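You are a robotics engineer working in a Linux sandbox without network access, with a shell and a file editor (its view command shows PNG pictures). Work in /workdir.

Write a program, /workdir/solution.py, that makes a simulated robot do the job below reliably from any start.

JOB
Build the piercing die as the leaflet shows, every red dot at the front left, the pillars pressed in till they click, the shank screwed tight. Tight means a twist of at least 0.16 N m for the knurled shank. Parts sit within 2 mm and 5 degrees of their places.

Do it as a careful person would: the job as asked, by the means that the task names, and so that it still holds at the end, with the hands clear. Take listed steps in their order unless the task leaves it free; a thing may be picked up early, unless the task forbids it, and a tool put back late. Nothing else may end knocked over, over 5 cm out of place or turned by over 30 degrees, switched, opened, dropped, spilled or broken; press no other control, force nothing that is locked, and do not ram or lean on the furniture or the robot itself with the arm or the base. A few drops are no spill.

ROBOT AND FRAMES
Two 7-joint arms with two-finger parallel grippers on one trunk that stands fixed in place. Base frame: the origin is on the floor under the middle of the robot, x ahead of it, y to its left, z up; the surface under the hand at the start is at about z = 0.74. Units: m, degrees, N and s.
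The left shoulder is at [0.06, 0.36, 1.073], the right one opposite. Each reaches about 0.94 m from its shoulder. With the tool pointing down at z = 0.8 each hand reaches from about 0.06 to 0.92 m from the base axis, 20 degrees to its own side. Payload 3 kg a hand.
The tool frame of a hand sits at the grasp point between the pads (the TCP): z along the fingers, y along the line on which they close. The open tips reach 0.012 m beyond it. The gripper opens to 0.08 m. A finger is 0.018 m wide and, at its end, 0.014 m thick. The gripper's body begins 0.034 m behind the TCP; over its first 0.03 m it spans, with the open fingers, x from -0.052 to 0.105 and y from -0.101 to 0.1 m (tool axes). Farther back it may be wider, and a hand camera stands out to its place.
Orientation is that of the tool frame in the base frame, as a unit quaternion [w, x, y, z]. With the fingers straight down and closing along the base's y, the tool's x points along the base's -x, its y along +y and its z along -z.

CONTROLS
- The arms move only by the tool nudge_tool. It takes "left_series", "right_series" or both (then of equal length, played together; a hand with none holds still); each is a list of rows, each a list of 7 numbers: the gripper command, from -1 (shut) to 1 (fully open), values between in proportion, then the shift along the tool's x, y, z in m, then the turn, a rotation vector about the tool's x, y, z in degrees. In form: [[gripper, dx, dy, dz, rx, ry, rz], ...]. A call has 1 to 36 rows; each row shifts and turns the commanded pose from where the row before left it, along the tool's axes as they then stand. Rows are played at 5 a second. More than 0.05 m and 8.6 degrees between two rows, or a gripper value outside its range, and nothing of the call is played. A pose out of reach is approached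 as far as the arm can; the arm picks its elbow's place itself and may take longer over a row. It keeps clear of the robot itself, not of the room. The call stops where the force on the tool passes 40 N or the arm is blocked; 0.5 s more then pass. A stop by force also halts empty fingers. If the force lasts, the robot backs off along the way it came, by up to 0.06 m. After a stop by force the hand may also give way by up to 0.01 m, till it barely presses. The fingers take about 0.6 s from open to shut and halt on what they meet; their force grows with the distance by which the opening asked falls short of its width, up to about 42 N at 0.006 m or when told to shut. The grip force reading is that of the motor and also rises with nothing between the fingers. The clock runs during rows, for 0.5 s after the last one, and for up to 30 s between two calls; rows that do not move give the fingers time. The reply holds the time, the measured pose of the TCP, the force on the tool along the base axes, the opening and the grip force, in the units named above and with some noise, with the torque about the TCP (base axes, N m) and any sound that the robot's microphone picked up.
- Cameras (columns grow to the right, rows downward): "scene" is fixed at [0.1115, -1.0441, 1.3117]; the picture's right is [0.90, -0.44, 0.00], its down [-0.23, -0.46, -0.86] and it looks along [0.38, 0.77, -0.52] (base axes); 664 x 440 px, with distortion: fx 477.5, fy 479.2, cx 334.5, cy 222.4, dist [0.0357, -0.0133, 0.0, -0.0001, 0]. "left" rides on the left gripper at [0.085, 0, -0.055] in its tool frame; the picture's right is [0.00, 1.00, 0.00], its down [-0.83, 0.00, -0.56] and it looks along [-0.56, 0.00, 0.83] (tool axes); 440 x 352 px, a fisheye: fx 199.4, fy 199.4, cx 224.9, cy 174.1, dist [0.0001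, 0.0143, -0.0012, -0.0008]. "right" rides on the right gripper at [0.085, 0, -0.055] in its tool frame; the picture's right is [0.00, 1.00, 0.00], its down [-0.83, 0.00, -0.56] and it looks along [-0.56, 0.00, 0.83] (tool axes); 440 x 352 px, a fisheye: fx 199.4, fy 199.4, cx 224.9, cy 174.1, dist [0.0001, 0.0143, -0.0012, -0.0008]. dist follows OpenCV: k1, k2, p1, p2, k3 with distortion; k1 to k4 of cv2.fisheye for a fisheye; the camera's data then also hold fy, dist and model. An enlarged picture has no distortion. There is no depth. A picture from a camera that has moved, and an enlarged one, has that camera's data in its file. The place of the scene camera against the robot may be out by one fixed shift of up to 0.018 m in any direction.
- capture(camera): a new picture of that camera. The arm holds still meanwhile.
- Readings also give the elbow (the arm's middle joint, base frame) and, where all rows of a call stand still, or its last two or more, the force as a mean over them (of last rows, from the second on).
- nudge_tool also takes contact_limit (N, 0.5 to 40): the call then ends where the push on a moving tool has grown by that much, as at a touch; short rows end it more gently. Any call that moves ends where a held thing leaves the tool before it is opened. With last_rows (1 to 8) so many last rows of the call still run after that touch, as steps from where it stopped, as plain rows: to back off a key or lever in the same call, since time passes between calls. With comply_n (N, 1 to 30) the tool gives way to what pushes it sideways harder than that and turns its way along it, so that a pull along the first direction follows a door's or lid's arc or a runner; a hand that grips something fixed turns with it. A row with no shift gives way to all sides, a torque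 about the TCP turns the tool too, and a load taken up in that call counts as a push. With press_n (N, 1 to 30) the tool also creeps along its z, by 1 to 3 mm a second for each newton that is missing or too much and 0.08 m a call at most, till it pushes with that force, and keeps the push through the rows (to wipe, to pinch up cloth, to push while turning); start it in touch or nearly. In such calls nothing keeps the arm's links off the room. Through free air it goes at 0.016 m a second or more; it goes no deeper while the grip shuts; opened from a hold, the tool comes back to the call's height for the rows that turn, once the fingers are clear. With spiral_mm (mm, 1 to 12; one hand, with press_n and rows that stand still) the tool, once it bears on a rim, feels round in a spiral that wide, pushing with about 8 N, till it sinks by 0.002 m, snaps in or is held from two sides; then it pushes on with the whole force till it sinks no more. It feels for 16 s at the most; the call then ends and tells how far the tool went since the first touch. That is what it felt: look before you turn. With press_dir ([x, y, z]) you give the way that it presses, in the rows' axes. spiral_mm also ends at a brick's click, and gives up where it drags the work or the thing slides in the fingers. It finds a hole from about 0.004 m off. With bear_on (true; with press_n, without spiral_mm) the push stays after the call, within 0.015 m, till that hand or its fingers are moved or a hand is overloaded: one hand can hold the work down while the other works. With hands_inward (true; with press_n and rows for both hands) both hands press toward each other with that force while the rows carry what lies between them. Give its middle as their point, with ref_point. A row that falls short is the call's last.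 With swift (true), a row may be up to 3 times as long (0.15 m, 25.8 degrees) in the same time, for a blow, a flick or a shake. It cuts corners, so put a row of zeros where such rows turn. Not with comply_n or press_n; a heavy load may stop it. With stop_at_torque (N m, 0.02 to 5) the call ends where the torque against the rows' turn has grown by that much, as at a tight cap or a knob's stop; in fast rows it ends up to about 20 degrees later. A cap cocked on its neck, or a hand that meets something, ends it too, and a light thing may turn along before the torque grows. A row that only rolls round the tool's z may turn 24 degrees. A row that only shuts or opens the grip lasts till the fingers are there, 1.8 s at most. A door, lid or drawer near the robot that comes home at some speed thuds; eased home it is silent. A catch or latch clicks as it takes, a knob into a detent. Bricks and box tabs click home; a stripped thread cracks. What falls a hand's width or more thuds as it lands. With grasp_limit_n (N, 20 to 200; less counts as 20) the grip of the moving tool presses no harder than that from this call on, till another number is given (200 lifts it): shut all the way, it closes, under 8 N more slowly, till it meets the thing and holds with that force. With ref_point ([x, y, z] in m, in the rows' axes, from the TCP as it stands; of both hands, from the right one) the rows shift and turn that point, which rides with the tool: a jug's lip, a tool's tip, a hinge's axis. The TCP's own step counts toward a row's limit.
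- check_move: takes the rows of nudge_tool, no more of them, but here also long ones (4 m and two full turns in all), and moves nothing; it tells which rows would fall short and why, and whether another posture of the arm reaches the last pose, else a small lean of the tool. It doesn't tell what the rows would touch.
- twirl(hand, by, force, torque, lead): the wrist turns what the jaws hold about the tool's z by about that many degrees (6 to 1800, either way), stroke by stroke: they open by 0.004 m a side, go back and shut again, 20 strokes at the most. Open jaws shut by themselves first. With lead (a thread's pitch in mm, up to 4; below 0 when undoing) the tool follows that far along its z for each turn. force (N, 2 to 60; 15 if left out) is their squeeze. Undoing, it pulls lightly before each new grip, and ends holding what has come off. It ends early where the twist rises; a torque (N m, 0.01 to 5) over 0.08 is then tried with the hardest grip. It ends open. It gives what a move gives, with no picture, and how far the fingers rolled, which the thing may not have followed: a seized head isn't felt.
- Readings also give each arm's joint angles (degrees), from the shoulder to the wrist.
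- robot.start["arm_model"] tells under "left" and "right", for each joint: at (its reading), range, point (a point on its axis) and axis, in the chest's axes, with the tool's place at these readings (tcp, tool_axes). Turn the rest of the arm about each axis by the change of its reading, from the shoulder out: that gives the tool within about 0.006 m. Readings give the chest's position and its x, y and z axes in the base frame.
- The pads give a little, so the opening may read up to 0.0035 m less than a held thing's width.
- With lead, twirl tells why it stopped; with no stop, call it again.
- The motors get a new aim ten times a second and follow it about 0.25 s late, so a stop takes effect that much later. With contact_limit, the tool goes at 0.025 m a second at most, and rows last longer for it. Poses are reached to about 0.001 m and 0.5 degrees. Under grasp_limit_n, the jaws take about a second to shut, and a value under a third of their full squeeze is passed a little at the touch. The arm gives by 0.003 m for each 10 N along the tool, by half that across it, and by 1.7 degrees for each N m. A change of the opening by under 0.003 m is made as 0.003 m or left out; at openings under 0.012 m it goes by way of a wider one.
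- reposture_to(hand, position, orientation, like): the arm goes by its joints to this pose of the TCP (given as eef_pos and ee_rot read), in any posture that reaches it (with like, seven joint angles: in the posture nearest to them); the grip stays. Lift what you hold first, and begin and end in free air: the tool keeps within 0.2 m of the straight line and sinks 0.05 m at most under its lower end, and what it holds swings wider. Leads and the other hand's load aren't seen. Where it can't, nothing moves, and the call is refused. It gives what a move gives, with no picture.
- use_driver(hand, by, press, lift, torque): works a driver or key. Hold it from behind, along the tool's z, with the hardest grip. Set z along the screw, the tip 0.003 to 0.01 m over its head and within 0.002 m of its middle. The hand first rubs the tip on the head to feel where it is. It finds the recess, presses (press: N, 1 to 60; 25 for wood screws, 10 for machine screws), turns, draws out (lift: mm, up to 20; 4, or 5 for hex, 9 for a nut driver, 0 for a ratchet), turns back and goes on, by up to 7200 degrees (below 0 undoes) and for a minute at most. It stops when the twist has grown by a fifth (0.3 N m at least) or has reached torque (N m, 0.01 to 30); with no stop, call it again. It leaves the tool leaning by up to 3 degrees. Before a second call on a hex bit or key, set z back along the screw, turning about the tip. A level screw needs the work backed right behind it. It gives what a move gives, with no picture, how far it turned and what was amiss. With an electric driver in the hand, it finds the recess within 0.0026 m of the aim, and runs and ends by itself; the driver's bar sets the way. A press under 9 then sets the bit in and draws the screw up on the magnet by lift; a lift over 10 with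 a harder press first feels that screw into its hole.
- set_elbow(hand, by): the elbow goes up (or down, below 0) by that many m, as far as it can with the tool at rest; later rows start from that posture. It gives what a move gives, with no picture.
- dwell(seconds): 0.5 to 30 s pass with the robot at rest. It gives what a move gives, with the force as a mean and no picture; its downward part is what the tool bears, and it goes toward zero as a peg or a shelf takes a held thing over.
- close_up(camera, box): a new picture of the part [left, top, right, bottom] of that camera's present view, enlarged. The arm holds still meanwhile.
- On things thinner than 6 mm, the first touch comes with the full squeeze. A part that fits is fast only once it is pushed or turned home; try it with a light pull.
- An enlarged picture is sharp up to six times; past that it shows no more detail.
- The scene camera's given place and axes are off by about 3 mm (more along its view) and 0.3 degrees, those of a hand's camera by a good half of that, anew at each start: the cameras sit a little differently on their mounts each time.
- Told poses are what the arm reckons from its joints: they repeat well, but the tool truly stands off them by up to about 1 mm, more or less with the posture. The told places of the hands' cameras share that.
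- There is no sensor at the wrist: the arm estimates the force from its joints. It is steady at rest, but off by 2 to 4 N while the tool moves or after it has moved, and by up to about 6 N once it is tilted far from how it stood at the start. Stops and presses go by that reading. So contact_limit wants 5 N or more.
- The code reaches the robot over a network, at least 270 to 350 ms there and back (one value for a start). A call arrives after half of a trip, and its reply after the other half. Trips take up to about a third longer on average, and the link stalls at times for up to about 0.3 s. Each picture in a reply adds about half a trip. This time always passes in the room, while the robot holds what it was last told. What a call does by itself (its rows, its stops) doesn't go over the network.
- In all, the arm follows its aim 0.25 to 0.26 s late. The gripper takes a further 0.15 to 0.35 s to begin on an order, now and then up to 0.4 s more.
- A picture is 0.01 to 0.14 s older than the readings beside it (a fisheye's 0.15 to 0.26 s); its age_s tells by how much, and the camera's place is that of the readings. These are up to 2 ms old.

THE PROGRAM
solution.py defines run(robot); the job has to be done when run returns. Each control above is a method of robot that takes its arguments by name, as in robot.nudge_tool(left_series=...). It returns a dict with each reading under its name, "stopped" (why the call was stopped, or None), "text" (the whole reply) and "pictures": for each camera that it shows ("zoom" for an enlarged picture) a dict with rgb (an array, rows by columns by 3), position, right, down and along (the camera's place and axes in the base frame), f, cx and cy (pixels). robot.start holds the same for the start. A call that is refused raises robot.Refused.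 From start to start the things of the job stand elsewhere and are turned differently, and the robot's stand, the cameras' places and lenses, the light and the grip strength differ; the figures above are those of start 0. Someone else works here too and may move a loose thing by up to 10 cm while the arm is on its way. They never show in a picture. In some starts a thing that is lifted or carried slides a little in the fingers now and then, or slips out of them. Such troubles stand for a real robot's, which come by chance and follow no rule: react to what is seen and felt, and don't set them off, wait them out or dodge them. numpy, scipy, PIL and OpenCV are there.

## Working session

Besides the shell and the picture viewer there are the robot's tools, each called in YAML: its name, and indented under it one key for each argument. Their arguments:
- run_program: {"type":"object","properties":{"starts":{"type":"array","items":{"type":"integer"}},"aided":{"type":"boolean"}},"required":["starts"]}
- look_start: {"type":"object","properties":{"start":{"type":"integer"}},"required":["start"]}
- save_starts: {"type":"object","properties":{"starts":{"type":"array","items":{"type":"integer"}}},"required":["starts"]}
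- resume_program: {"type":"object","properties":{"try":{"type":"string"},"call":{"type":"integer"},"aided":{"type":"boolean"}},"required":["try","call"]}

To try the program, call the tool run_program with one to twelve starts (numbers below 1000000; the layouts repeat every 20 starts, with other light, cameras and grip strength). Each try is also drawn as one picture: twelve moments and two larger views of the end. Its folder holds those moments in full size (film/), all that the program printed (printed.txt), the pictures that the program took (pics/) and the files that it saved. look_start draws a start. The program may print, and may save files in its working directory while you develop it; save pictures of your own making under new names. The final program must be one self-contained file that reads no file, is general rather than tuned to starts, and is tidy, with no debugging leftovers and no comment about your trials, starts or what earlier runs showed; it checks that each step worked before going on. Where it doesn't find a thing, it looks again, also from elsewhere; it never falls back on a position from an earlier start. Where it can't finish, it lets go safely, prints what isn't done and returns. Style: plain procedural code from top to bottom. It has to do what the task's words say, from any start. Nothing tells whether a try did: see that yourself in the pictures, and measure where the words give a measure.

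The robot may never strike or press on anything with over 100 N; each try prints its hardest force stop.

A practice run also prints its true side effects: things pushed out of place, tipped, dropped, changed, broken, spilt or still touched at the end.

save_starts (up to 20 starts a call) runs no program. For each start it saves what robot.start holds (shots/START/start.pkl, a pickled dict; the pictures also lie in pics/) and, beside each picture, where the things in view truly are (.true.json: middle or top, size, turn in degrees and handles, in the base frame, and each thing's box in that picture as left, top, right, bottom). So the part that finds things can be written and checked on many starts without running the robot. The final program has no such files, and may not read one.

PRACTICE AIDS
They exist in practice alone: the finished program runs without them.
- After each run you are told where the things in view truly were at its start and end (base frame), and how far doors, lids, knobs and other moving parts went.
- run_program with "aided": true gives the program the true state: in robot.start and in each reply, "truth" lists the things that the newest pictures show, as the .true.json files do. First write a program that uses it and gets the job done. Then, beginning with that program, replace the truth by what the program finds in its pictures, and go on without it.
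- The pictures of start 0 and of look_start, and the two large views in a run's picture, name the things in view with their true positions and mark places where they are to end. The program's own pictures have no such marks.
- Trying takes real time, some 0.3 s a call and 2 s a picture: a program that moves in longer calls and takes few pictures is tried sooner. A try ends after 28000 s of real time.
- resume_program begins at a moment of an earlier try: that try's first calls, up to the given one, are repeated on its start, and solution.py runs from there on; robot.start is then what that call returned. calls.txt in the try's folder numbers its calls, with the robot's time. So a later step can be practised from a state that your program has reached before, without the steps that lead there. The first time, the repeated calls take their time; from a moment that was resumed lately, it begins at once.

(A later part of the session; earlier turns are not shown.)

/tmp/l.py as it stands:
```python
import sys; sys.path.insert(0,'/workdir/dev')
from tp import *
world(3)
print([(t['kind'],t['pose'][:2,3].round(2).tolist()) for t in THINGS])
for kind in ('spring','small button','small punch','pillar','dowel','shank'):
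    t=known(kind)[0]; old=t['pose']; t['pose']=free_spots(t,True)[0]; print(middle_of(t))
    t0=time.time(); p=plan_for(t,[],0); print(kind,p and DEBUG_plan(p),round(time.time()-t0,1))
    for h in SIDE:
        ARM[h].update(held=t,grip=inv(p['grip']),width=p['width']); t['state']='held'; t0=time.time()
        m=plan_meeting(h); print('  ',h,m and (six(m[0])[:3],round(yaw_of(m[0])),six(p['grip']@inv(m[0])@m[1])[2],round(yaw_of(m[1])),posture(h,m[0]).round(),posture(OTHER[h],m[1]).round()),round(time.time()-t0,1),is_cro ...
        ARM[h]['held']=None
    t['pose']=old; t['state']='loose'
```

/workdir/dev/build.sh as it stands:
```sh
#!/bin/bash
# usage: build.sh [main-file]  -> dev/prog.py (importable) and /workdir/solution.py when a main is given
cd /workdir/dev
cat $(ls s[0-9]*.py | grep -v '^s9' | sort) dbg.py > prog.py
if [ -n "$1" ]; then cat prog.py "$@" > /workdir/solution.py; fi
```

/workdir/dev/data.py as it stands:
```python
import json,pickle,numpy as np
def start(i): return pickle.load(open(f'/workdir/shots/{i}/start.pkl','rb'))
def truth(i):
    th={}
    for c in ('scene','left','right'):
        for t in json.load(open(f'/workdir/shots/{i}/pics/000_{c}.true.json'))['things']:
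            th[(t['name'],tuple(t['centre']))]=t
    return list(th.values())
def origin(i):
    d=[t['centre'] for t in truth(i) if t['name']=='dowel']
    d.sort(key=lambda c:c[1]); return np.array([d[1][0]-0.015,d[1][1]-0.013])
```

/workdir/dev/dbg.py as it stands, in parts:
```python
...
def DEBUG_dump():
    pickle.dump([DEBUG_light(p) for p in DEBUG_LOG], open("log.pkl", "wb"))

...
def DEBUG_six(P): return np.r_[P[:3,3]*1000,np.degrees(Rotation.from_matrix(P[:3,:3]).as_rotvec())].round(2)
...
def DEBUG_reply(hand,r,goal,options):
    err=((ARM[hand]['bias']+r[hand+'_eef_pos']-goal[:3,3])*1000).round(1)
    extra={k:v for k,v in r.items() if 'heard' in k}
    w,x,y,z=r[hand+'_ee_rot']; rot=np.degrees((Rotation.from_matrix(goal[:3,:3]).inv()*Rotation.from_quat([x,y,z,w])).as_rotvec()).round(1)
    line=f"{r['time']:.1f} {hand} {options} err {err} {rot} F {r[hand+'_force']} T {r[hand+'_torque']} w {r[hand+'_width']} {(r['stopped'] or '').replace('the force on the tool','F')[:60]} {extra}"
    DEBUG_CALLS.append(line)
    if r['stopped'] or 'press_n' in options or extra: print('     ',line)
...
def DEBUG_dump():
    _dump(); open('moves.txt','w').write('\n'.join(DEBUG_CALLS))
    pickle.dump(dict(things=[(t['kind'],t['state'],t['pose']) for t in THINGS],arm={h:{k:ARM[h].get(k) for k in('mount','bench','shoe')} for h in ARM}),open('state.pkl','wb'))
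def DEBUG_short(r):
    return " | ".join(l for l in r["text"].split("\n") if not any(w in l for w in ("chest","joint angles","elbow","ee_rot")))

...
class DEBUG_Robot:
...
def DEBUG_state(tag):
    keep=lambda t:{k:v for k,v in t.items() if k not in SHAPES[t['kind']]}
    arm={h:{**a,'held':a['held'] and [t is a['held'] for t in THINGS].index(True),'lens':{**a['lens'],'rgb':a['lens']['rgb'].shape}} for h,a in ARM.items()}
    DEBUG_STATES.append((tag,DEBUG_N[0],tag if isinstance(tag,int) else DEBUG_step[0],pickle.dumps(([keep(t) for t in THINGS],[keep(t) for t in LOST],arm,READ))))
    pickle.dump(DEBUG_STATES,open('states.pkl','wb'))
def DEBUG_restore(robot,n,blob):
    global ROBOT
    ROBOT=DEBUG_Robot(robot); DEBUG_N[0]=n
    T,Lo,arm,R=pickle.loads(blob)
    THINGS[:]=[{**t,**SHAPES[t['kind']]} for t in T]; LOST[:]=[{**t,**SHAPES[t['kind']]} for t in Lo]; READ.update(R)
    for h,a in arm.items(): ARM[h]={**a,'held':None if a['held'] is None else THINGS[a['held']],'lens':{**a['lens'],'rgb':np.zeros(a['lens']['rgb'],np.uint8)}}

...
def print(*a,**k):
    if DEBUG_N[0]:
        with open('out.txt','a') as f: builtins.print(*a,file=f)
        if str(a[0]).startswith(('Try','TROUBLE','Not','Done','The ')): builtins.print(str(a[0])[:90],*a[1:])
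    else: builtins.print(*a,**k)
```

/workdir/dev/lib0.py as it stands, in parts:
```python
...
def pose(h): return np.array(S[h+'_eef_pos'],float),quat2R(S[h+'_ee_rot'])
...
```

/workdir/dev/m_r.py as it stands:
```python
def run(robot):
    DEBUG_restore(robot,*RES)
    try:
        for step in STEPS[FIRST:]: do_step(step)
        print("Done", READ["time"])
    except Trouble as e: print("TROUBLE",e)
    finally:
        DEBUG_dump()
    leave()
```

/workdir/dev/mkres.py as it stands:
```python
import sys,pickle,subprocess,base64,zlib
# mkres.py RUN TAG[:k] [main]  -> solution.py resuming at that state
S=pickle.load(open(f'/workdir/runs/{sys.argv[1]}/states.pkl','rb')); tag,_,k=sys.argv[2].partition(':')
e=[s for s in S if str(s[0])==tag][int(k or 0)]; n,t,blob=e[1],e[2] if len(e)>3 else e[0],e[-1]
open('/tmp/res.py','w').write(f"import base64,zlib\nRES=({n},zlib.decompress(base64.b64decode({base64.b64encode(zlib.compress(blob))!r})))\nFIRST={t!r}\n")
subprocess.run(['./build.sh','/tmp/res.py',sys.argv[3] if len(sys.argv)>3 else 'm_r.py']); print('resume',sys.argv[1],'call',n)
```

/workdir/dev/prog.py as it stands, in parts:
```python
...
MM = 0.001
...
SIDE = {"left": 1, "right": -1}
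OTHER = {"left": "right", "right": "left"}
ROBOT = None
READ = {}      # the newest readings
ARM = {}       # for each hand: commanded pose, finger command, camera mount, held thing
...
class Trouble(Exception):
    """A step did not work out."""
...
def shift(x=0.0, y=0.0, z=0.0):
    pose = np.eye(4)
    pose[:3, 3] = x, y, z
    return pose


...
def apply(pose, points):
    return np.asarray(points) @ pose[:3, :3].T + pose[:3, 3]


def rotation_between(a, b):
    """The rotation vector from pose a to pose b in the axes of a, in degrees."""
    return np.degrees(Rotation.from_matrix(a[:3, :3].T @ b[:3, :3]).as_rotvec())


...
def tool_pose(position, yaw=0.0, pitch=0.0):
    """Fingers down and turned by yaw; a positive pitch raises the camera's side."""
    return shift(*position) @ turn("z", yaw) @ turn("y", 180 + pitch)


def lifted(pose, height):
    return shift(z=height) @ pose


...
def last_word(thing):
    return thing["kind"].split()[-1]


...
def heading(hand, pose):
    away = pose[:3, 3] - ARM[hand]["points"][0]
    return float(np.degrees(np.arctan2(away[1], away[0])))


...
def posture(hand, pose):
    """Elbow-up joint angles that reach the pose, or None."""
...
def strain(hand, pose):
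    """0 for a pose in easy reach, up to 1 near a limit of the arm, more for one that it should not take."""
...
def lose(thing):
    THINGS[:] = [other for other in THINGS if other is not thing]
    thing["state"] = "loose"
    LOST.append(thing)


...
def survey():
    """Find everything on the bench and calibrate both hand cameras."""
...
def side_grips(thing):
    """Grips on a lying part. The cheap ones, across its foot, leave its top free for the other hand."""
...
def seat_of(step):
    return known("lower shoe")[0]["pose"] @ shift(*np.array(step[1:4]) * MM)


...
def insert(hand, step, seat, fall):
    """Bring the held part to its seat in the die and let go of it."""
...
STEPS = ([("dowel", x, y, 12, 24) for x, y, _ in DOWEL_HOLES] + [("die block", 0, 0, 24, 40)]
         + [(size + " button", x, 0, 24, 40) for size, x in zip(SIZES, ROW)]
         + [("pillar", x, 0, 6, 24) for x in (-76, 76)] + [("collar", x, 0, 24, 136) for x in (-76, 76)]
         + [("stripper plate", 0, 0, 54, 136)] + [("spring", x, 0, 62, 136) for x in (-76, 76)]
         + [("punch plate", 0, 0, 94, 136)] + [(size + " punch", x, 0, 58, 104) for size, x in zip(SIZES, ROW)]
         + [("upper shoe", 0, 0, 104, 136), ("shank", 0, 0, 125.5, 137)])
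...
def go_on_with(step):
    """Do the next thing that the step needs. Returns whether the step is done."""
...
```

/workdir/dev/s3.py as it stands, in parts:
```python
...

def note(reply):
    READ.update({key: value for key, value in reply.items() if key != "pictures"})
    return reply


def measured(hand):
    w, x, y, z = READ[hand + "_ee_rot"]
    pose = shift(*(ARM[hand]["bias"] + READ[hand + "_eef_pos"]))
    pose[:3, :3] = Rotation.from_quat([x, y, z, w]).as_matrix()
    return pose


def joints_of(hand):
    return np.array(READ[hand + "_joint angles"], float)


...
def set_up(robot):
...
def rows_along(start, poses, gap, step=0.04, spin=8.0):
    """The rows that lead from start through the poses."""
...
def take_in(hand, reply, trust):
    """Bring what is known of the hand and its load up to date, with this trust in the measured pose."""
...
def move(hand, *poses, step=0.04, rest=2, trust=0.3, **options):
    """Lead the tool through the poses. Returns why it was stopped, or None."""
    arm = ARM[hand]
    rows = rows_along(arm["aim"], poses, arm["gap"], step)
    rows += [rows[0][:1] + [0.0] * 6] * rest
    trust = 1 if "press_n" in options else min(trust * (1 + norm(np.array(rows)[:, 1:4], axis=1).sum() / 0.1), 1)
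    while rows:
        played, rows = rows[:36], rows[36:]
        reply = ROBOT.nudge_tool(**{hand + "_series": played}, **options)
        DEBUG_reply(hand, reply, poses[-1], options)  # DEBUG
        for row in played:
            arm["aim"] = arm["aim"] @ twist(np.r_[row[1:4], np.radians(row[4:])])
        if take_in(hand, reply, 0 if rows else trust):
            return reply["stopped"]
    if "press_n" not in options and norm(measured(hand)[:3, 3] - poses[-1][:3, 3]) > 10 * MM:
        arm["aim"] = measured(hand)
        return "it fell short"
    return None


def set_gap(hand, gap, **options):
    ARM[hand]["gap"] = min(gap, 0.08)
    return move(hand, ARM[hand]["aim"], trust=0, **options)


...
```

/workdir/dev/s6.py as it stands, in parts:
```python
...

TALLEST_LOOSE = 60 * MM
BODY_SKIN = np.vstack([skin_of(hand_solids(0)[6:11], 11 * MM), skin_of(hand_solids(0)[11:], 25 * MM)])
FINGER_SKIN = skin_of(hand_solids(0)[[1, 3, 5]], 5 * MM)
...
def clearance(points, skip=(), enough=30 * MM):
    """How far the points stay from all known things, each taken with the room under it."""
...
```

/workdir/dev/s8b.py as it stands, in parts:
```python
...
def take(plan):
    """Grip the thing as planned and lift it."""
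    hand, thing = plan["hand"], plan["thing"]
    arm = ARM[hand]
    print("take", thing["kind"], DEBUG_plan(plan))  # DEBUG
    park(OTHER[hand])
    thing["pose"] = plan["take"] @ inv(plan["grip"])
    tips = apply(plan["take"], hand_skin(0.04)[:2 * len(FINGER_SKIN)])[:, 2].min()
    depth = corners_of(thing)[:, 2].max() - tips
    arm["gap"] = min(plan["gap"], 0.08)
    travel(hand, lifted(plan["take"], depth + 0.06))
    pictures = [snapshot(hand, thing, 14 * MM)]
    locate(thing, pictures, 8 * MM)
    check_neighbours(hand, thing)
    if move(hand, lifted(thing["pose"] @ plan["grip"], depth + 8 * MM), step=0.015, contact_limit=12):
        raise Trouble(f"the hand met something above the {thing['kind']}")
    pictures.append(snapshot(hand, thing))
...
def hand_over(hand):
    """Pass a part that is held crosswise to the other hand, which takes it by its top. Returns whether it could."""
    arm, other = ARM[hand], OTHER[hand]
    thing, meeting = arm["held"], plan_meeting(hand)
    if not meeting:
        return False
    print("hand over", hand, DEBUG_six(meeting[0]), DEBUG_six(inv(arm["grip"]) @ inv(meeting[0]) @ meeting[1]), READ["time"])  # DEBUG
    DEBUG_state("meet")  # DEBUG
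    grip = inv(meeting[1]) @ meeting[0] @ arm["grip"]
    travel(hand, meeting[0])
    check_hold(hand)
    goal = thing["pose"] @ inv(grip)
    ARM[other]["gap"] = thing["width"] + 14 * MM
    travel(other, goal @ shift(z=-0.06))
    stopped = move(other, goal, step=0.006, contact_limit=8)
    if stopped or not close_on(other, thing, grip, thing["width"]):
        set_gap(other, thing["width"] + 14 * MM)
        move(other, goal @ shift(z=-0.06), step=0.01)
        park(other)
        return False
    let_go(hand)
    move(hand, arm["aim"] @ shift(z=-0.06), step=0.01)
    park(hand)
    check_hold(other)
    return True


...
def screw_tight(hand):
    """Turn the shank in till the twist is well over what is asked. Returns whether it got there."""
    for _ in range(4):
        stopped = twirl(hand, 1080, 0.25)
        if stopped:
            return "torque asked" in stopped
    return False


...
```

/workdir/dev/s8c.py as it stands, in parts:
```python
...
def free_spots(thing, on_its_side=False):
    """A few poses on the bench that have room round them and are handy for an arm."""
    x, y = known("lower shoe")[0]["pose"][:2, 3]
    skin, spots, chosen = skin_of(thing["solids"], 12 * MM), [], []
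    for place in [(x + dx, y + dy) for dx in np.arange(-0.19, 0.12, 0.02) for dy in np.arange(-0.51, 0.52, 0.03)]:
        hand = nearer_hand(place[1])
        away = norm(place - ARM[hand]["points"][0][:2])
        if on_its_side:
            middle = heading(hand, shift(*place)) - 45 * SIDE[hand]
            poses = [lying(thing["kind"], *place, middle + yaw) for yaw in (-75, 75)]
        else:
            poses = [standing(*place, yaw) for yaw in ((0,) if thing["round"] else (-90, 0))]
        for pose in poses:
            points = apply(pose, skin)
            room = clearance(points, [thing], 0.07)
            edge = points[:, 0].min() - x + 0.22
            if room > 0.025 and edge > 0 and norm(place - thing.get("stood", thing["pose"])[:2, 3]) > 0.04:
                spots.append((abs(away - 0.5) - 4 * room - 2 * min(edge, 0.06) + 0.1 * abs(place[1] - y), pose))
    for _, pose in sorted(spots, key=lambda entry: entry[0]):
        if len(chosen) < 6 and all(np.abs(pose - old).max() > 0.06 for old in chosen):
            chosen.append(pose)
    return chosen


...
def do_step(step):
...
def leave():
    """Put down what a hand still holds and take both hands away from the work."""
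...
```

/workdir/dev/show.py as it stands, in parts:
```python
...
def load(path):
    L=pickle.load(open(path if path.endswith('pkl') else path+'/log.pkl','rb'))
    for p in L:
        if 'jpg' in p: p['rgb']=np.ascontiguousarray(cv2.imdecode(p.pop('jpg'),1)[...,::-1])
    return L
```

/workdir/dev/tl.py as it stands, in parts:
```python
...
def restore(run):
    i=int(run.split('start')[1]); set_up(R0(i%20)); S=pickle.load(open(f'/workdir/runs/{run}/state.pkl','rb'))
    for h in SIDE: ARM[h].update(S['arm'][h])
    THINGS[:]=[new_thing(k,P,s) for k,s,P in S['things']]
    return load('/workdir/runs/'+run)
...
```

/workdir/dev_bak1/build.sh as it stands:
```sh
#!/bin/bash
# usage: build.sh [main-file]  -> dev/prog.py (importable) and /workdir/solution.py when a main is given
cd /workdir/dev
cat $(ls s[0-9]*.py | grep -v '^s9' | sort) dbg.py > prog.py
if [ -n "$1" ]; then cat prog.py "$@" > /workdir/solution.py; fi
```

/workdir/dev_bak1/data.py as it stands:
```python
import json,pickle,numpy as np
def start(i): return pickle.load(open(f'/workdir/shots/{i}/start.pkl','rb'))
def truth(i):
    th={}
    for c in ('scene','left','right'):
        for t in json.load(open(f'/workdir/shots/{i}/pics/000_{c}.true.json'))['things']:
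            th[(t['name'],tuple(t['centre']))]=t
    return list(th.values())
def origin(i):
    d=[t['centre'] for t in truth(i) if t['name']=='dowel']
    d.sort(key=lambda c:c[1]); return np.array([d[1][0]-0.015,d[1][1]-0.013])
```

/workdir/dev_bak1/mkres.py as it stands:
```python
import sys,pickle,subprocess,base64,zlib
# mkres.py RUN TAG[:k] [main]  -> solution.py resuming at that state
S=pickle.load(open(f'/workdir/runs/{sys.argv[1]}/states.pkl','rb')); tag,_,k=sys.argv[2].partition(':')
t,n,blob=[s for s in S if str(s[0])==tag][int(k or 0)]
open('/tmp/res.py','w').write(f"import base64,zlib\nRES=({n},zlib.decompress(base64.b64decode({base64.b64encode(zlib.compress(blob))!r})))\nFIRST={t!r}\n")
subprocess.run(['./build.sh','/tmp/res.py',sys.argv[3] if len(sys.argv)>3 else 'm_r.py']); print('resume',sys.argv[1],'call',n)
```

View /workdir/runs/022_start118/film.png

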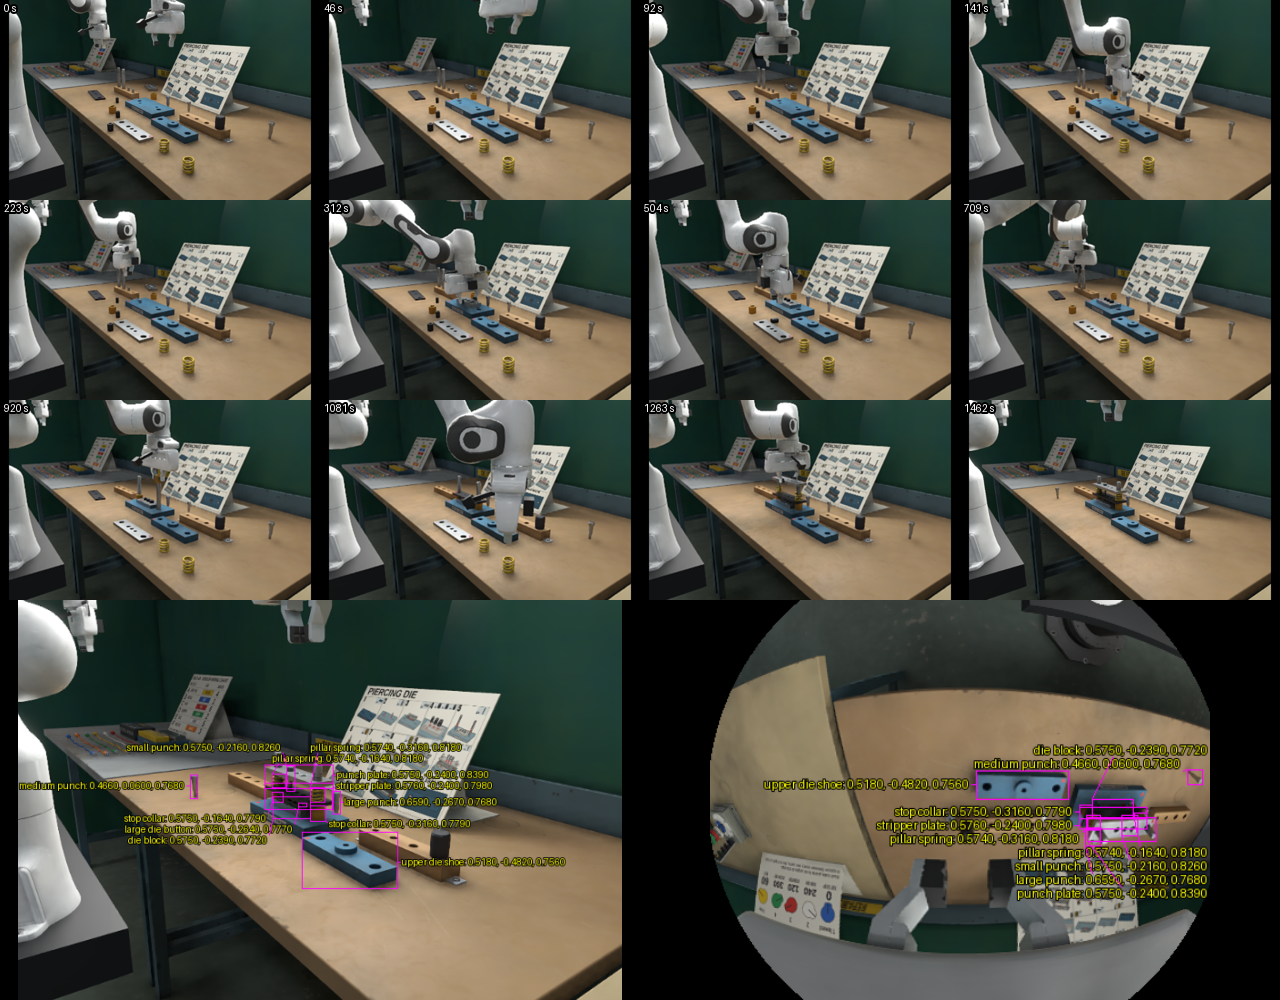

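```bash
cd /workdir/runs; sort -k4 -n /tmp/mem.txt | tail -2; awk '$1>1385' 022_start118/moves.txt | cut -c1-170 | head -24; cd ../dev; cat > /tmp/q.py <<'E'
import sys; sys.path.insert(0,'/workdir/dev')
from tl import *
L=restore('022_start118')
step=STEPS[15]
for z in (0.0,.02,.04,.07):
  p=tool_pose((seat_of(step)@shift(z=.052+z))[:3,3],-175)
  print(z,strain('left',p),posture('left',p),heading('left',p))
print(ARM['left']['range'])
E
python3 /tmp/q.py
```

```text
05:37:56 Mem: 3984 1103 2783 13 321 2881 301868 7.0 python3.13 301740 6.2 python3.13 300764 6.6 python3.13 17852 1.8 python3.13
05:38:26 Mem: 3984 1302 2580 13 324 2681 472592 16.6 python3.13 316160 20.3 python3.13 311096 22.1 python3.13 17852 1.8 python3.13
1386.1 right {} err [-0.  -0.3 -0. ] [ 0.1 -0.2  0. ] F [-0.1, 0.4, 0.5] T [-0.35, -0.02, 0.3] w 0.0106  {}
1388.2 right {} err [-0.4  0.4 -0.1] [ 0.1 -0.2  0. ] F [0.6, 0.4, -2.3] T [-0.34, 0.08, 0.03] w 0.0106  {}
1398.0 right {} err [ 177.  -140.1   77.7] [ 7.  17.6 -7.4] F [-0.7, 0.1, -0.7] T [-0.05, -0.24, 0.06] w 0.0106  {}
1403.2 right {} err [-1.  -0.1  0. ] [-0.   0.4 -0.2] F [-0.8, -1.4, -0.1] T [-0.08, -0.21, 0.25] w 0.0106  {}
1409.6 left {} err [ 0.6  1.2 -3.9] [-0.3  0.2  0.1] F [-4.2, 0.4, -0.6] T [-0.18, -0.02, 0.5] w 0.0319  {}
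1413.2 left {'contact_limit': 8} err [0.2 0.  0.4] [ 0.1  0.2 -0.1] F [-2.3, 0.8, 0.3] T [-0.21, -0.02, 0.43] w 0.0319  {}
1415.1 left {} err [0.8 0.2 0. ] [-0.  0. -0.] F [0.3, 0.1, 0.3] T [-0.21, -0.06, 0.43] w 0.0169  {}
1416.9 right {} err [-0.1 -0.1  0.1] [-0.5 -0.2  0.3] F [-2.5, -1.0, 0.6] T [-0.04, -0.45, -0.1] w 0.0198  {}
1419.5 right {} err [-0.2 -0.7 -0.5] [-0.3 -0.3  0.2] F [-0.4, -1.0, -1.6] T [0.09, -0.17, -0.1] w 0.0198  {}
1424.3 right {} err [-0.5 -0.6 -1.8] [-0.1 -0.2 -0. ] F [-1.6, 0.9, 0.9] T [-0.15, -0.39, 0.08] w 0.0198  {}
1429.3 left {} err [-58.3  91.4 -47.2] [-15.3 -15.6 -38.8] F [-3.2, 2.0, -1.6] T [-0.38, -0.16, 0.15] w 0.0169  {}
1430.9 left {} err [-58.6  90.9 -46.1] [-15.  -15.2 -38.7] F [-3.1, 2.1, -2.4] T [-0.37, -0.18, 0.11] w 0.0169  {}
1432.5 left {} err [-58.7  90.9 -46.2] [-15.  -15.2 -38.7] F [-3.1, 2.2, -2.5] T [-0.38, -0.18, 0.1] w 0.0169  {}
1434.2 left {} err [-58.7  90.9 -46.2] [-15.  -15.2 -38.7] F [-3.1, 2.1, -2.5] T [-0.37, -0.18, 0.1] w 0.0169  {}
1435.8 left {} err [-58.7  90.9 -46.2] [-15.  -15.2 -38.7] F [-3.2, 2.1, -2.5] T [-0.39, -0.19, 0.1] w 0.0169  {}
1437.4 left {} err [-58.7  90.9 -46.2] [-15.  -15.2 -38.7] F [-3.1, 2.1, -2.5] T [-0.37, -0.18, 0.1] w 0.0169  {}
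0.0 0.8169279126792255 [  49.4096   63.2817    0.0004   51.228    -0.0009   65.4793 -125.6123] -49.39079242611699
0.02 0.8137618531614722 [  49.4095   61.6079    0.0006   51.3084   -0.001    67.0744 -125.6123] -49.39079242611699
0.04 0.8213269446945591 [  49.4094   60.1579    0.0007   50.9819   -0.0011   68.8517 -125.6122] -49.39079242611699
0.07 0.8527483504451631 [  49.4094   58.4264    0.0006   49.6958   -0.0011   71.8679 -125.6122] -49.39079242611699
[[-164.  164.]
 [ -99.   99.]
 [-164.  164.]
 [   6.  174.]
 [-164.  164.]
 [ -33.  179.]
 [-209.  119.]]
```

```bash
cd /workdir/dev; sed -i "s|w {r\[hand+'_width'\]} {(r|w {r[hand+'_width']} q {np.round(r[hand+'_joint angles']).astype(int)} {(r|" dbg.py; cat > m_t.py <<'E'
def run(robot):
    DEBUG_restore(robot,*RES)
    try:
        go_on_with(STEPS[FIRST]); 
        go_on_with(STEPS[FIRST]); 
    except Trouble as e: print("TROUBLE",e)
    finally:
        DEBUG_dump()
E
python3 mkres.py 022_start118 meet:2 m_t.py
```

```text
resume 022_start118 call 713
```

resume_program:
  try: "022_start118"
  call: 713

```text
start 118: the program ran to its end; ended at 1429 s after 11 calls; force stops 0; side effects: pd punch medium is still touched; picture: runs/023_start118/film.png
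truly, at the start (base frame, m): dowel middle [0.615, 0.013, 0.775], turned -90.0 degrees; stop collar middle [0.432, -0.189, 0.755], turned 16.0 degrees; pillar spring middle [0.401, -0.693, 0.756], turned -170.0 degrees; dowel middle [0.615, -0.033, 0.775], turned -90.0 degrees; stop collar middle [0.692, -0.104, 0.755], turned -106.0 degrees; pillar spring middle [0.413, -0.577, 0.756], turned 97.0 degrees; small die button middle [0.513, -0.064, 0.753], turned 13.0 degrees; small punch middle [0.678, -0.382, 0.768], turned 72.0 degrees; medium die button middle [0.427, -0.251, 0.753], turned 109.0 degrees; medium punch middle [0.736, -0.699, 0.768], turned -131.0 degrees; large die button middle [0.349, -0.356, 0.753], turned 118.0 degrees; large punch middle [0.659, -0.267, 0.768], turned 161.0 degrees; die block middle [0.801, 0.091, 0.748], turned -109.0 degrees; stripper plate middle [0.481, 0.12, 0.744], turned 81.0 degrees; punch plate middle [0.405, -0.403, 0.745], turned 90.0 degrees; upper die shoe middle [0.518, -0.482, 0.756], turned -91.0 degrees
truly, at the end (base frame, m): dowel middle [0.586, -0.286, 0.766], turned -15.0 degrees; stop collar middle [0.575, -0.316, 0.779], turned -15.0 degrees; pillar spring middle [0.574, -0.164, 0.818], turned -110.0 degrees; dowel middle [0.56, -0.196, 0.766], turned -108.0 degrees; stop collar middle [0.575, -0.164, 0.779], turned -106.0 degrees; pillar spring middle [0.574, -0.316, 0.818], turned 127.0 degrees; small die button middle [0.575, -0.215, 0.777], turned -2.0 degrees; small punch middle [0.575, -0.216, 0.826], turned 116.0 degrees; medium die button middle [0.575, -0.24, 0.777], turned 154.0 degrees; medium punch middle [0.513, -0.158, 0.859], turned -156.0 degrees; large die button middle [0.575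, -0.264, 0.777], turned -150.0 degrees; large punch middle [0.659, -0.267, 0.768], turned 161.0 degrees; die block middle [0.575, -0.239, 0.772], turned -90.0 degrees; stripper plate middle [0.576, -0.24, 0.798], turned -90.0 degrees; punch plate middle [0.575, -0.24, 0.839], turned -90.0 degrees; upper die shoe middle [0.518, -0.482, 0.756], turned -91.0 degrees
TROUBLE the left hand was stopped on its way: it fell short
```

```bash
cd /workdir/runs; cut -c1-200 023_start118/moves.txt; cd ../dev; python3 - <<'E'
import pickle,glob,numpy as np
S=pickle.load(open('/workdir/runs/022_start118/states.pkl','rb'))
for s in S:
    R=pickle.loads(s[-1])[3]
    print(s[0],s[1],np.round(R['left_joint angles']),np.round(R['right_joint angles']))
E
```

```text
1398.0 right {} err [ 176.4 -140.8   77.7] [ 7.2 17.5 -7.6] F [0.3, 0.5, -1.0] T [-0.11, -0.15, 0.0] w 0.0106 q [-51  32  58 136 -28   8 -49]  {}
1403.3 right {} err [-0.8 -0.4 -0.1] [-0.1 -0.  -0. ] F [-0.4, -1.2, -0.7] T [-0.04, -0.21, 0.2] w 0.0106 q [-27  44  47 155 -20 -31 -47]  {}
1409.9 left {} err [ 0.5  1.4 -4.5] [-0.1  0.5  0.3] F [-4.3, 0.6, -0.4] T [-0.19, -0.13, 0.53] w 0.0319 q [ 138  -63 -111  135  -31   22  -48]  {}
1413.4 left {'contact_limit': 8} err [ 0.7  0.1 -0.1] [-0.3 -0.1 -0.2] F [-2.1, 0.8, 0.7] T [-0.18, -0.03, 0.37] w 0.0319 q [ 148  -65 -117  132  -32   15  -46]  {}
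1415.2 left {} err [ 0.7  0.1 -0.1] [-0.2 -0.1 -0.1] F [-0.9, 0.2, 0.6] T [-0.15, -0.07, 0.39] w 0.0167 q [ 148  -65 -117  132  -32   15  -46]  {}
1417.0 right {} err [-0.2  0.1  0.1] [ 0.  0. -0.] F [-0.4, -1.0, -0.7] T [0.0, -0.31, 0.04] w 0.0198 q [-27  44  47 155 -20 -31 -47]  {}
1419.7 right {} err [-0.1 -0.1 -0. ] [ 0.  0. -0.] F [-0.9, -1.1, -1.2] T [0.09, -0.19, -0.13] w 0.0198 q [-45  36  56 163 -29 -26 -41]  {}
1424.4 right {} err [-0.3  0.6  1.4] [-0.   0.1 -0. ] F [-1.2, 1.8, 0.7] T [-0.33, -0.41, 0.14] w 0.0198 q [-149   59  126  140  -44   86    0]  {}
1428.5 left {} err [-58.   91.3 -36.7] [ -3.5 -21.1 -18.9] F [-2.7, 1.4, -1.8] T [-0.39, -0.24, 0.15] w 0.0167 q [164 -93 -91  98 -83  72 -32]  {}
0 73 [-20. -32. -17. 144. -10.  67. -30.] [ 16.  20. -10. 134.   9.  26.  64.]
seat 88 [-20. -32. -17. 144. -10.  67. -30.] [ 12.  26.   5. 131.  -6.  23.   8.]
1 102 [-20. -32. -17. 144. -10.  67. -30.] [ 11.  17.   7. 132.  -4.  32.   6.]
seat 117 [-20. -32. -17. 144. -10.  67. -30.] [ -0.  26.   8. 130.  -8.  23.  -2.]
2 131 [-20. -32. -17. 144. -10.  67. -30.] [ -2.  18.  10. 131.  -5.  31.  -4.]
seat 146 [ 46.  62.   4.  62.   2.  50. -44.] [-27. -31. -10. 144.  -6.  66. -34.]
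3 168 [ 45.  56.   5.  65.   2.  53. -43.] [-27. -31. -10. 144.  -6.  66. -34.]
seat 185 [ -9. -35. -26. 145. -15.  68. -25.] [  2.  26.  13. 130. -12.  26.  10.]
4 198 [ -9. -35. -26. 145. -15.  68. -25.] [ -0.  16.  16. 130.  -8.  34.   6.]
seat 213 [-10. -35. -26. 145. -15.  68. -25.] [ -5.  26.  18. 128. -31.  32. -52.]
5 227 [-10. -35. -26. 145. -15.  68. -25.] [ -8.  17.  22. 130. -22.  39. -59.]
search 240 [ 47.  43.  20.  67. -19.  60.  24.] [-39. -31.   1. 144.   0.  66. -39.]
meet 259 [-22. -32. -15. 144.  -9.  66. -31.] [  -7.   18.    7.  153.  -12.    9. -162.]
search 261 [-22. -32. -15. 144.  -9.  66. -31.] [-88.  24. 115. 146.  33.  27. -98.]
meet 291 [-22. -32. -15. 144.  -9.  66. -31.] [-146.  -65.  115.  122.   79.   57.   14.]
seat 322 [ 22. -50. -49. 142. -36.  78.  -7.] [-49.  44.  56. 128. -60.  41. -41.]
6 335 [ 22. -50. -49. 142. -36.  78.  -7.] [-58.  38.  68. 129. -51.  47. -45.]
seat 350 [ 22. -50. -49. 142. -36.  78.  -7.] [-33.  29.  54. 126. -35.  42.  29.]
7 370 [ 22. -50. -49. 142. -36.  78.  -7.] [-38.  23.  60. 125. -28.  47.  25.]
seat 385 [ 21. -50. -49. 142. -36.  78.  -7.] [-51.  22.  55. 133. -29.  37.  25.]
8 404 [ 21. -50. -49. 142. -36.  78.  -7.] [-56.  14.  60. 133. -19.  42.  18.]
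seat 418 [ 21. -50. -49. 142. -36.  78.  -7.] [-35.  26.  57. 125. -32.  44.  28.]
9 439 [ 21. -50. -49. 142. -36.  78.  -7.] [-38.  24.  60. 125. -29.  46.  26.]
seat 453 [ 21. -50. -49. 142. -36.  78.  -7.] [-52.  17.  56. 134. -23.  39.  21.]
10 474 [ 21. -50. -49. 142. -36.  78.  -7.] [-55.  14.  59. 133. -18.  42.  17.]
search 485 [ 21. -50. -49. 142. -36.  78.  -7.] [ -8.  34.  62.  97. -32.  79.  14.]
seat 509 [ 22. -49. -49. 141. -36.  79.  -7.] [-46.  21.  56. 134.  -3.  32. 101.]
11 535 [ 22. -49. -49. 141. -36.  79.  -7.] [-38.  20.  48. 134.   1.  31.  98.]
seat 550 [ 22. -49. -49. 141. -36.  78.  -7.] [-36.  26.  57. 125. -32.  45.  27.]
12 571 [ 22. -49. -49. 141. -36.  78.  -7.] [-37.  24.  59. 125. -29.  46.  26.]
seat 586 [ 22. -49. -49. 141. -36.  78.  -7.] [-53.  19.  58. 132. -24.  41.  22.]
13 618 [ 22. -49. -49. 141. -36.  78.  -7.] [-57.  16.  62. 132. -22.  43.  20.]
seat 634 [ 22. -49. -49. 141. -36.  78.  -7.] [-45.  23.  57. 130. -30.  41. -55.]
14 655 [ 22. -49. -49. 141. -36.  78.  -7.] [-48.  18.  62. 130. -24.  44. -60.]
seat 670 [ 22. -49. -49. 141. -36.  78.  -7.] [-34.  20.  49. 130. -23.  40. -14.]
15 688 [ 22. -49. -49. 141. -36.  78.  -7.] [-38.  14.  54. 129. -16.  44. -18.]
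search 698 [ 22. -49. -49. 141. -36.  78.  -7.] [-41.  37.  29.  78. -18.  70.  -1.]
meet 713 [ 21. -49. -49. 142. -36.  78.  -7.] [-50.  66.  38.  73. -33.  55. -91.]
```

```bash
cd /workdir/dev && python3 - <<'E'
s=open('s3.py').read()
old=s[s.index('        if take_in(hand, reply, 0 if rows else trust):'):s.index('def set_gap')]
new='''        aim = arm["aim"]
        if take_in(hand, reply, 0 if rows else trust):
            return reply["stopped"]
        if "press_n" not in options and (norm(measured(hand)[:3, 3] - aim[:3, 3]) > 10 * MM
                                         or norm(rotation_between(measured(hand), aim)) > 4):
            arm["aim"] = measured(hand)
            print("  short:", DEBUG_short(reply)[-300:])  # DEBUG
            return SHORT
    return None


'''
s=s.replace(old,new)
s=s.replace('''

def note(reply):''','''
SHORT = "it fell short"


def note(reply):''',1)
open('s3.py','w').write(s)
s=open('s6.py').read()
a=s.index('    if stopped:\n        raise Trouble(f"the {hand} hand was stopped')
s=s[:a]+'''    if stopped == SHORT:
        move(hand, lifted(ARM[hand]["aim"], max(PARKS[hand][2, 3] - ARM[hand]["aim"][2, 3], 0)), step=0.02)
        if ARM[hand]["aim"][2, 3] > 0.98:
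            reposture(hand, PARKS[hand])
    if stopped:
        raise Trouble(f"the {hand} hand was stopped on its way: {stopped}")


def is_askew(hand):
    """Whether the arm has drifted far from its usual posture."""
    usual = posture(hand, ARM[hand]["aim"])
    return usual is None or np.abs(joints_of(hand) - usual).max() > 30


def reposture(hand, pose):
    """Go by the joints to a pose high in free air, into the arm's usual posture there."""
    usual = posture(hand, pose)
    x, y, z, w = Rotation.from_matrix(pose[:3, :3]).as_quat().tolist()
    try:
        if usual is not None:
            take_in(hand, ROBOT.reposture_to(hand=hand, position=pose[:3, 3].tolist(), orientation=[w, x, y, z],
                                             like=usual.round(1).tolist()), 1)
        print("  reposture", hand, usual is not None and usual.round(), joints_of(hand).round(), DEBUG_six(inv(pose) @ measured(hand)), READ["time"], READ["stopped"])  # DEBUG
    except ROBOT.Refused as refusal:
        print(f"The {hand} arm keeps its posture: {refusal}")


def park(hand):
    if np.abs(ARM[hand]["aim"] - PARKS[hand]).max() > 0.02:
        travel(hand, PARKS[hand])
        if is_askew(hand):
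            reposture(hand, PARKS[hand])
'''
s=s.replace('''TALLEST_LOOSE = 60 * MM
''','''PARKS = {hand: tool_pose([0.36, 0.6 * side, 1.1]) for hand, side in SIDE.items()}
TALLEST_LOOSE = 60 * MM
''')
open('s6.py','w').write(s)
s=open('s8b.py').read()
s=s.replace('''    park(OTHER[hand])
    thing["pose"] = plan["take"]''','''    park(OTHER[hand])
    if is_askew(hand):
        park(hand)
    thing["pose"] = plan["take"]''')
s=s.replace('''    travel(other, goal @ shift(z=-0.06))
''','''    reposture(other, lifted(goal @ shift(z=-0.06), 1.0 - goal[2, 3]))
    travel(other, goal @ shift(z=-0.06))
''')
open('s8b.py','w').write(s)
s=open('s8c.py').read()
s=s.replace('''    for place in [(x + dx, y + dy)''','''    hand_points = apply(side_grips(thing)[0][1], BODY_SKIN[::3]) if on_its_side else skin[:0]
    for place in [(x + dx, y + dy)''')
s=s.replace('''            room = clearance(points, [thing], 0.07)
''','''            room = min(clearance(points, [thing], 0.07), 0.015 + clearance(apply(pose, hand_points), [thing], 0.07))
''')
open('s8c.py','w').write(s)
E
cat > m_d.py <<'E'
import random
_move, _travel = move, travel
DROP = {"left": {}, "on": False}
def travel(hand, goal):
    DROP["on"] = True
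    try: _travel(hand, goal)
    finally: DROP["on"] = False
def move(hand, *poses, **k):
    arm = ARM[hand]; i = DEBUG_step[0]
    if DROP["on"] and arm["held"] and DROP["left"].get(i) and len(poses) > 6:
        DROP["left"][i] = 0
        n = max(3, int(len(poses) * RND.choice([0.15, 0.2, 0.3, 0.4, 0.55])))
        rows = rows_along(arm["aim"], poses[:n + 3], 0.0, k.get("step", .04))[:36]
        for r in rows[-4:]: r[0] = float(min((arm["width"] + 0.012) / 0.04 - 1, 1))
        DEBUG_state("drop")
        note(ROBOT.nudge_tool(**{hand + "_series": rows})); arm["aim"] = measured(hand)
        thing = arm["held"]; thing["pose"] = measured(hand) @ arm["grip"]; arm["held"] = None; arm["gap"] = READ[hand + "_width"]
        lose(thing); print("DROPPED", thing["kind"], DEBUG_six(thing["pose"]))
        raise Trouble(f"DROP {thing['kind']}")
    return _move(hand, *poses, **k)
def run(robot):
    global RND
    RND = random.Random(int(robot.start["left_eef_pos"][0] * 1e4) + int(robot.start["pictures"]["left"]["rgb"].sum()))
    set_up(DEBUG_Robot(robot))
    DROP["left"].update({i: RND.random() < 0.5 for i in range(len(STEPS))})
    try:
        survey()
        for step in STEPS:
            try: do_step(step)
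            except Trouble as e:
                print("TROUBLE", e); DEBUG_dump(); leave()
                if last_word({"kind": step[0]}) not in ("dowel", "button", "punch", "spring"): break
        print("Done", READ["time"])
    except Trouble as e: print("TROUBLE",e)
    finally:
        DEBUG_dump()
    leave()
E
sed -i "s/if str(a\[0\]).startswith(('Try','TROUBLE','Not','Done','The '))/if str(a[0]).startswith(('Try','TROUBLE','Not','Done','The ','While')) and 'DROP' not in str(a[0])/" dbg.py
./build.sh m_d.py && python3 /tmp/l.py | cut -c1-120 | grep -v "^   "
```

```text
[('dowel', [0.66, -0.04]), ('collar', [0.55, 0.1]), ('spring', [0.47, -0.46]), ('dowel', [0.66, -0.08]), ('collar', [0.7
[ 0.495 -0.53   0.755]
spring right cost 0.1 grip [-1.  0.  8.] pitch -90 yaw -51 gap 48 t=0 pic 0 0.0
[ 0.475 -0.71   0.747]
small button right cost 0.1 grip [-6.8  0.   2. ] pitch -90 yaw -100 gap 32 t=0 pic 0 0.0
[ 0.455 -0.71   0.746]
small punch right cost 0.2 grip [-8.8  0.  28. ] pitch -90 yaw 78 gap 28 t=0 pic 0 0.0
[ 0.435 -0.71   0.749]
pillar right cost 0.2 grip [-4.8  0.  65. ] pitch -90 yaw 77 gap 36 t=0 pic 0 0.0
[ 0.475 -0.71   0.746]
dowel right cost 0.1 grip [-7.8  0.   4. ] pitch -90 yaw -100 gap 30 t=0 pic 0 0.0
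[ 0.515  -0.56    0.7552]
shank right cost 0.1 grip [-1.  0. 26.] pitch -90 yaw -54 gap 48 t=0 pic 0 0.0
```

```bash
cd /workdir/dev && sed -i 's/2 \* min(edge, 0.06)/2 * min(edge, 0.1)/' s8c.py && ./build.sh m_d.py
```

```text
(no output)
```

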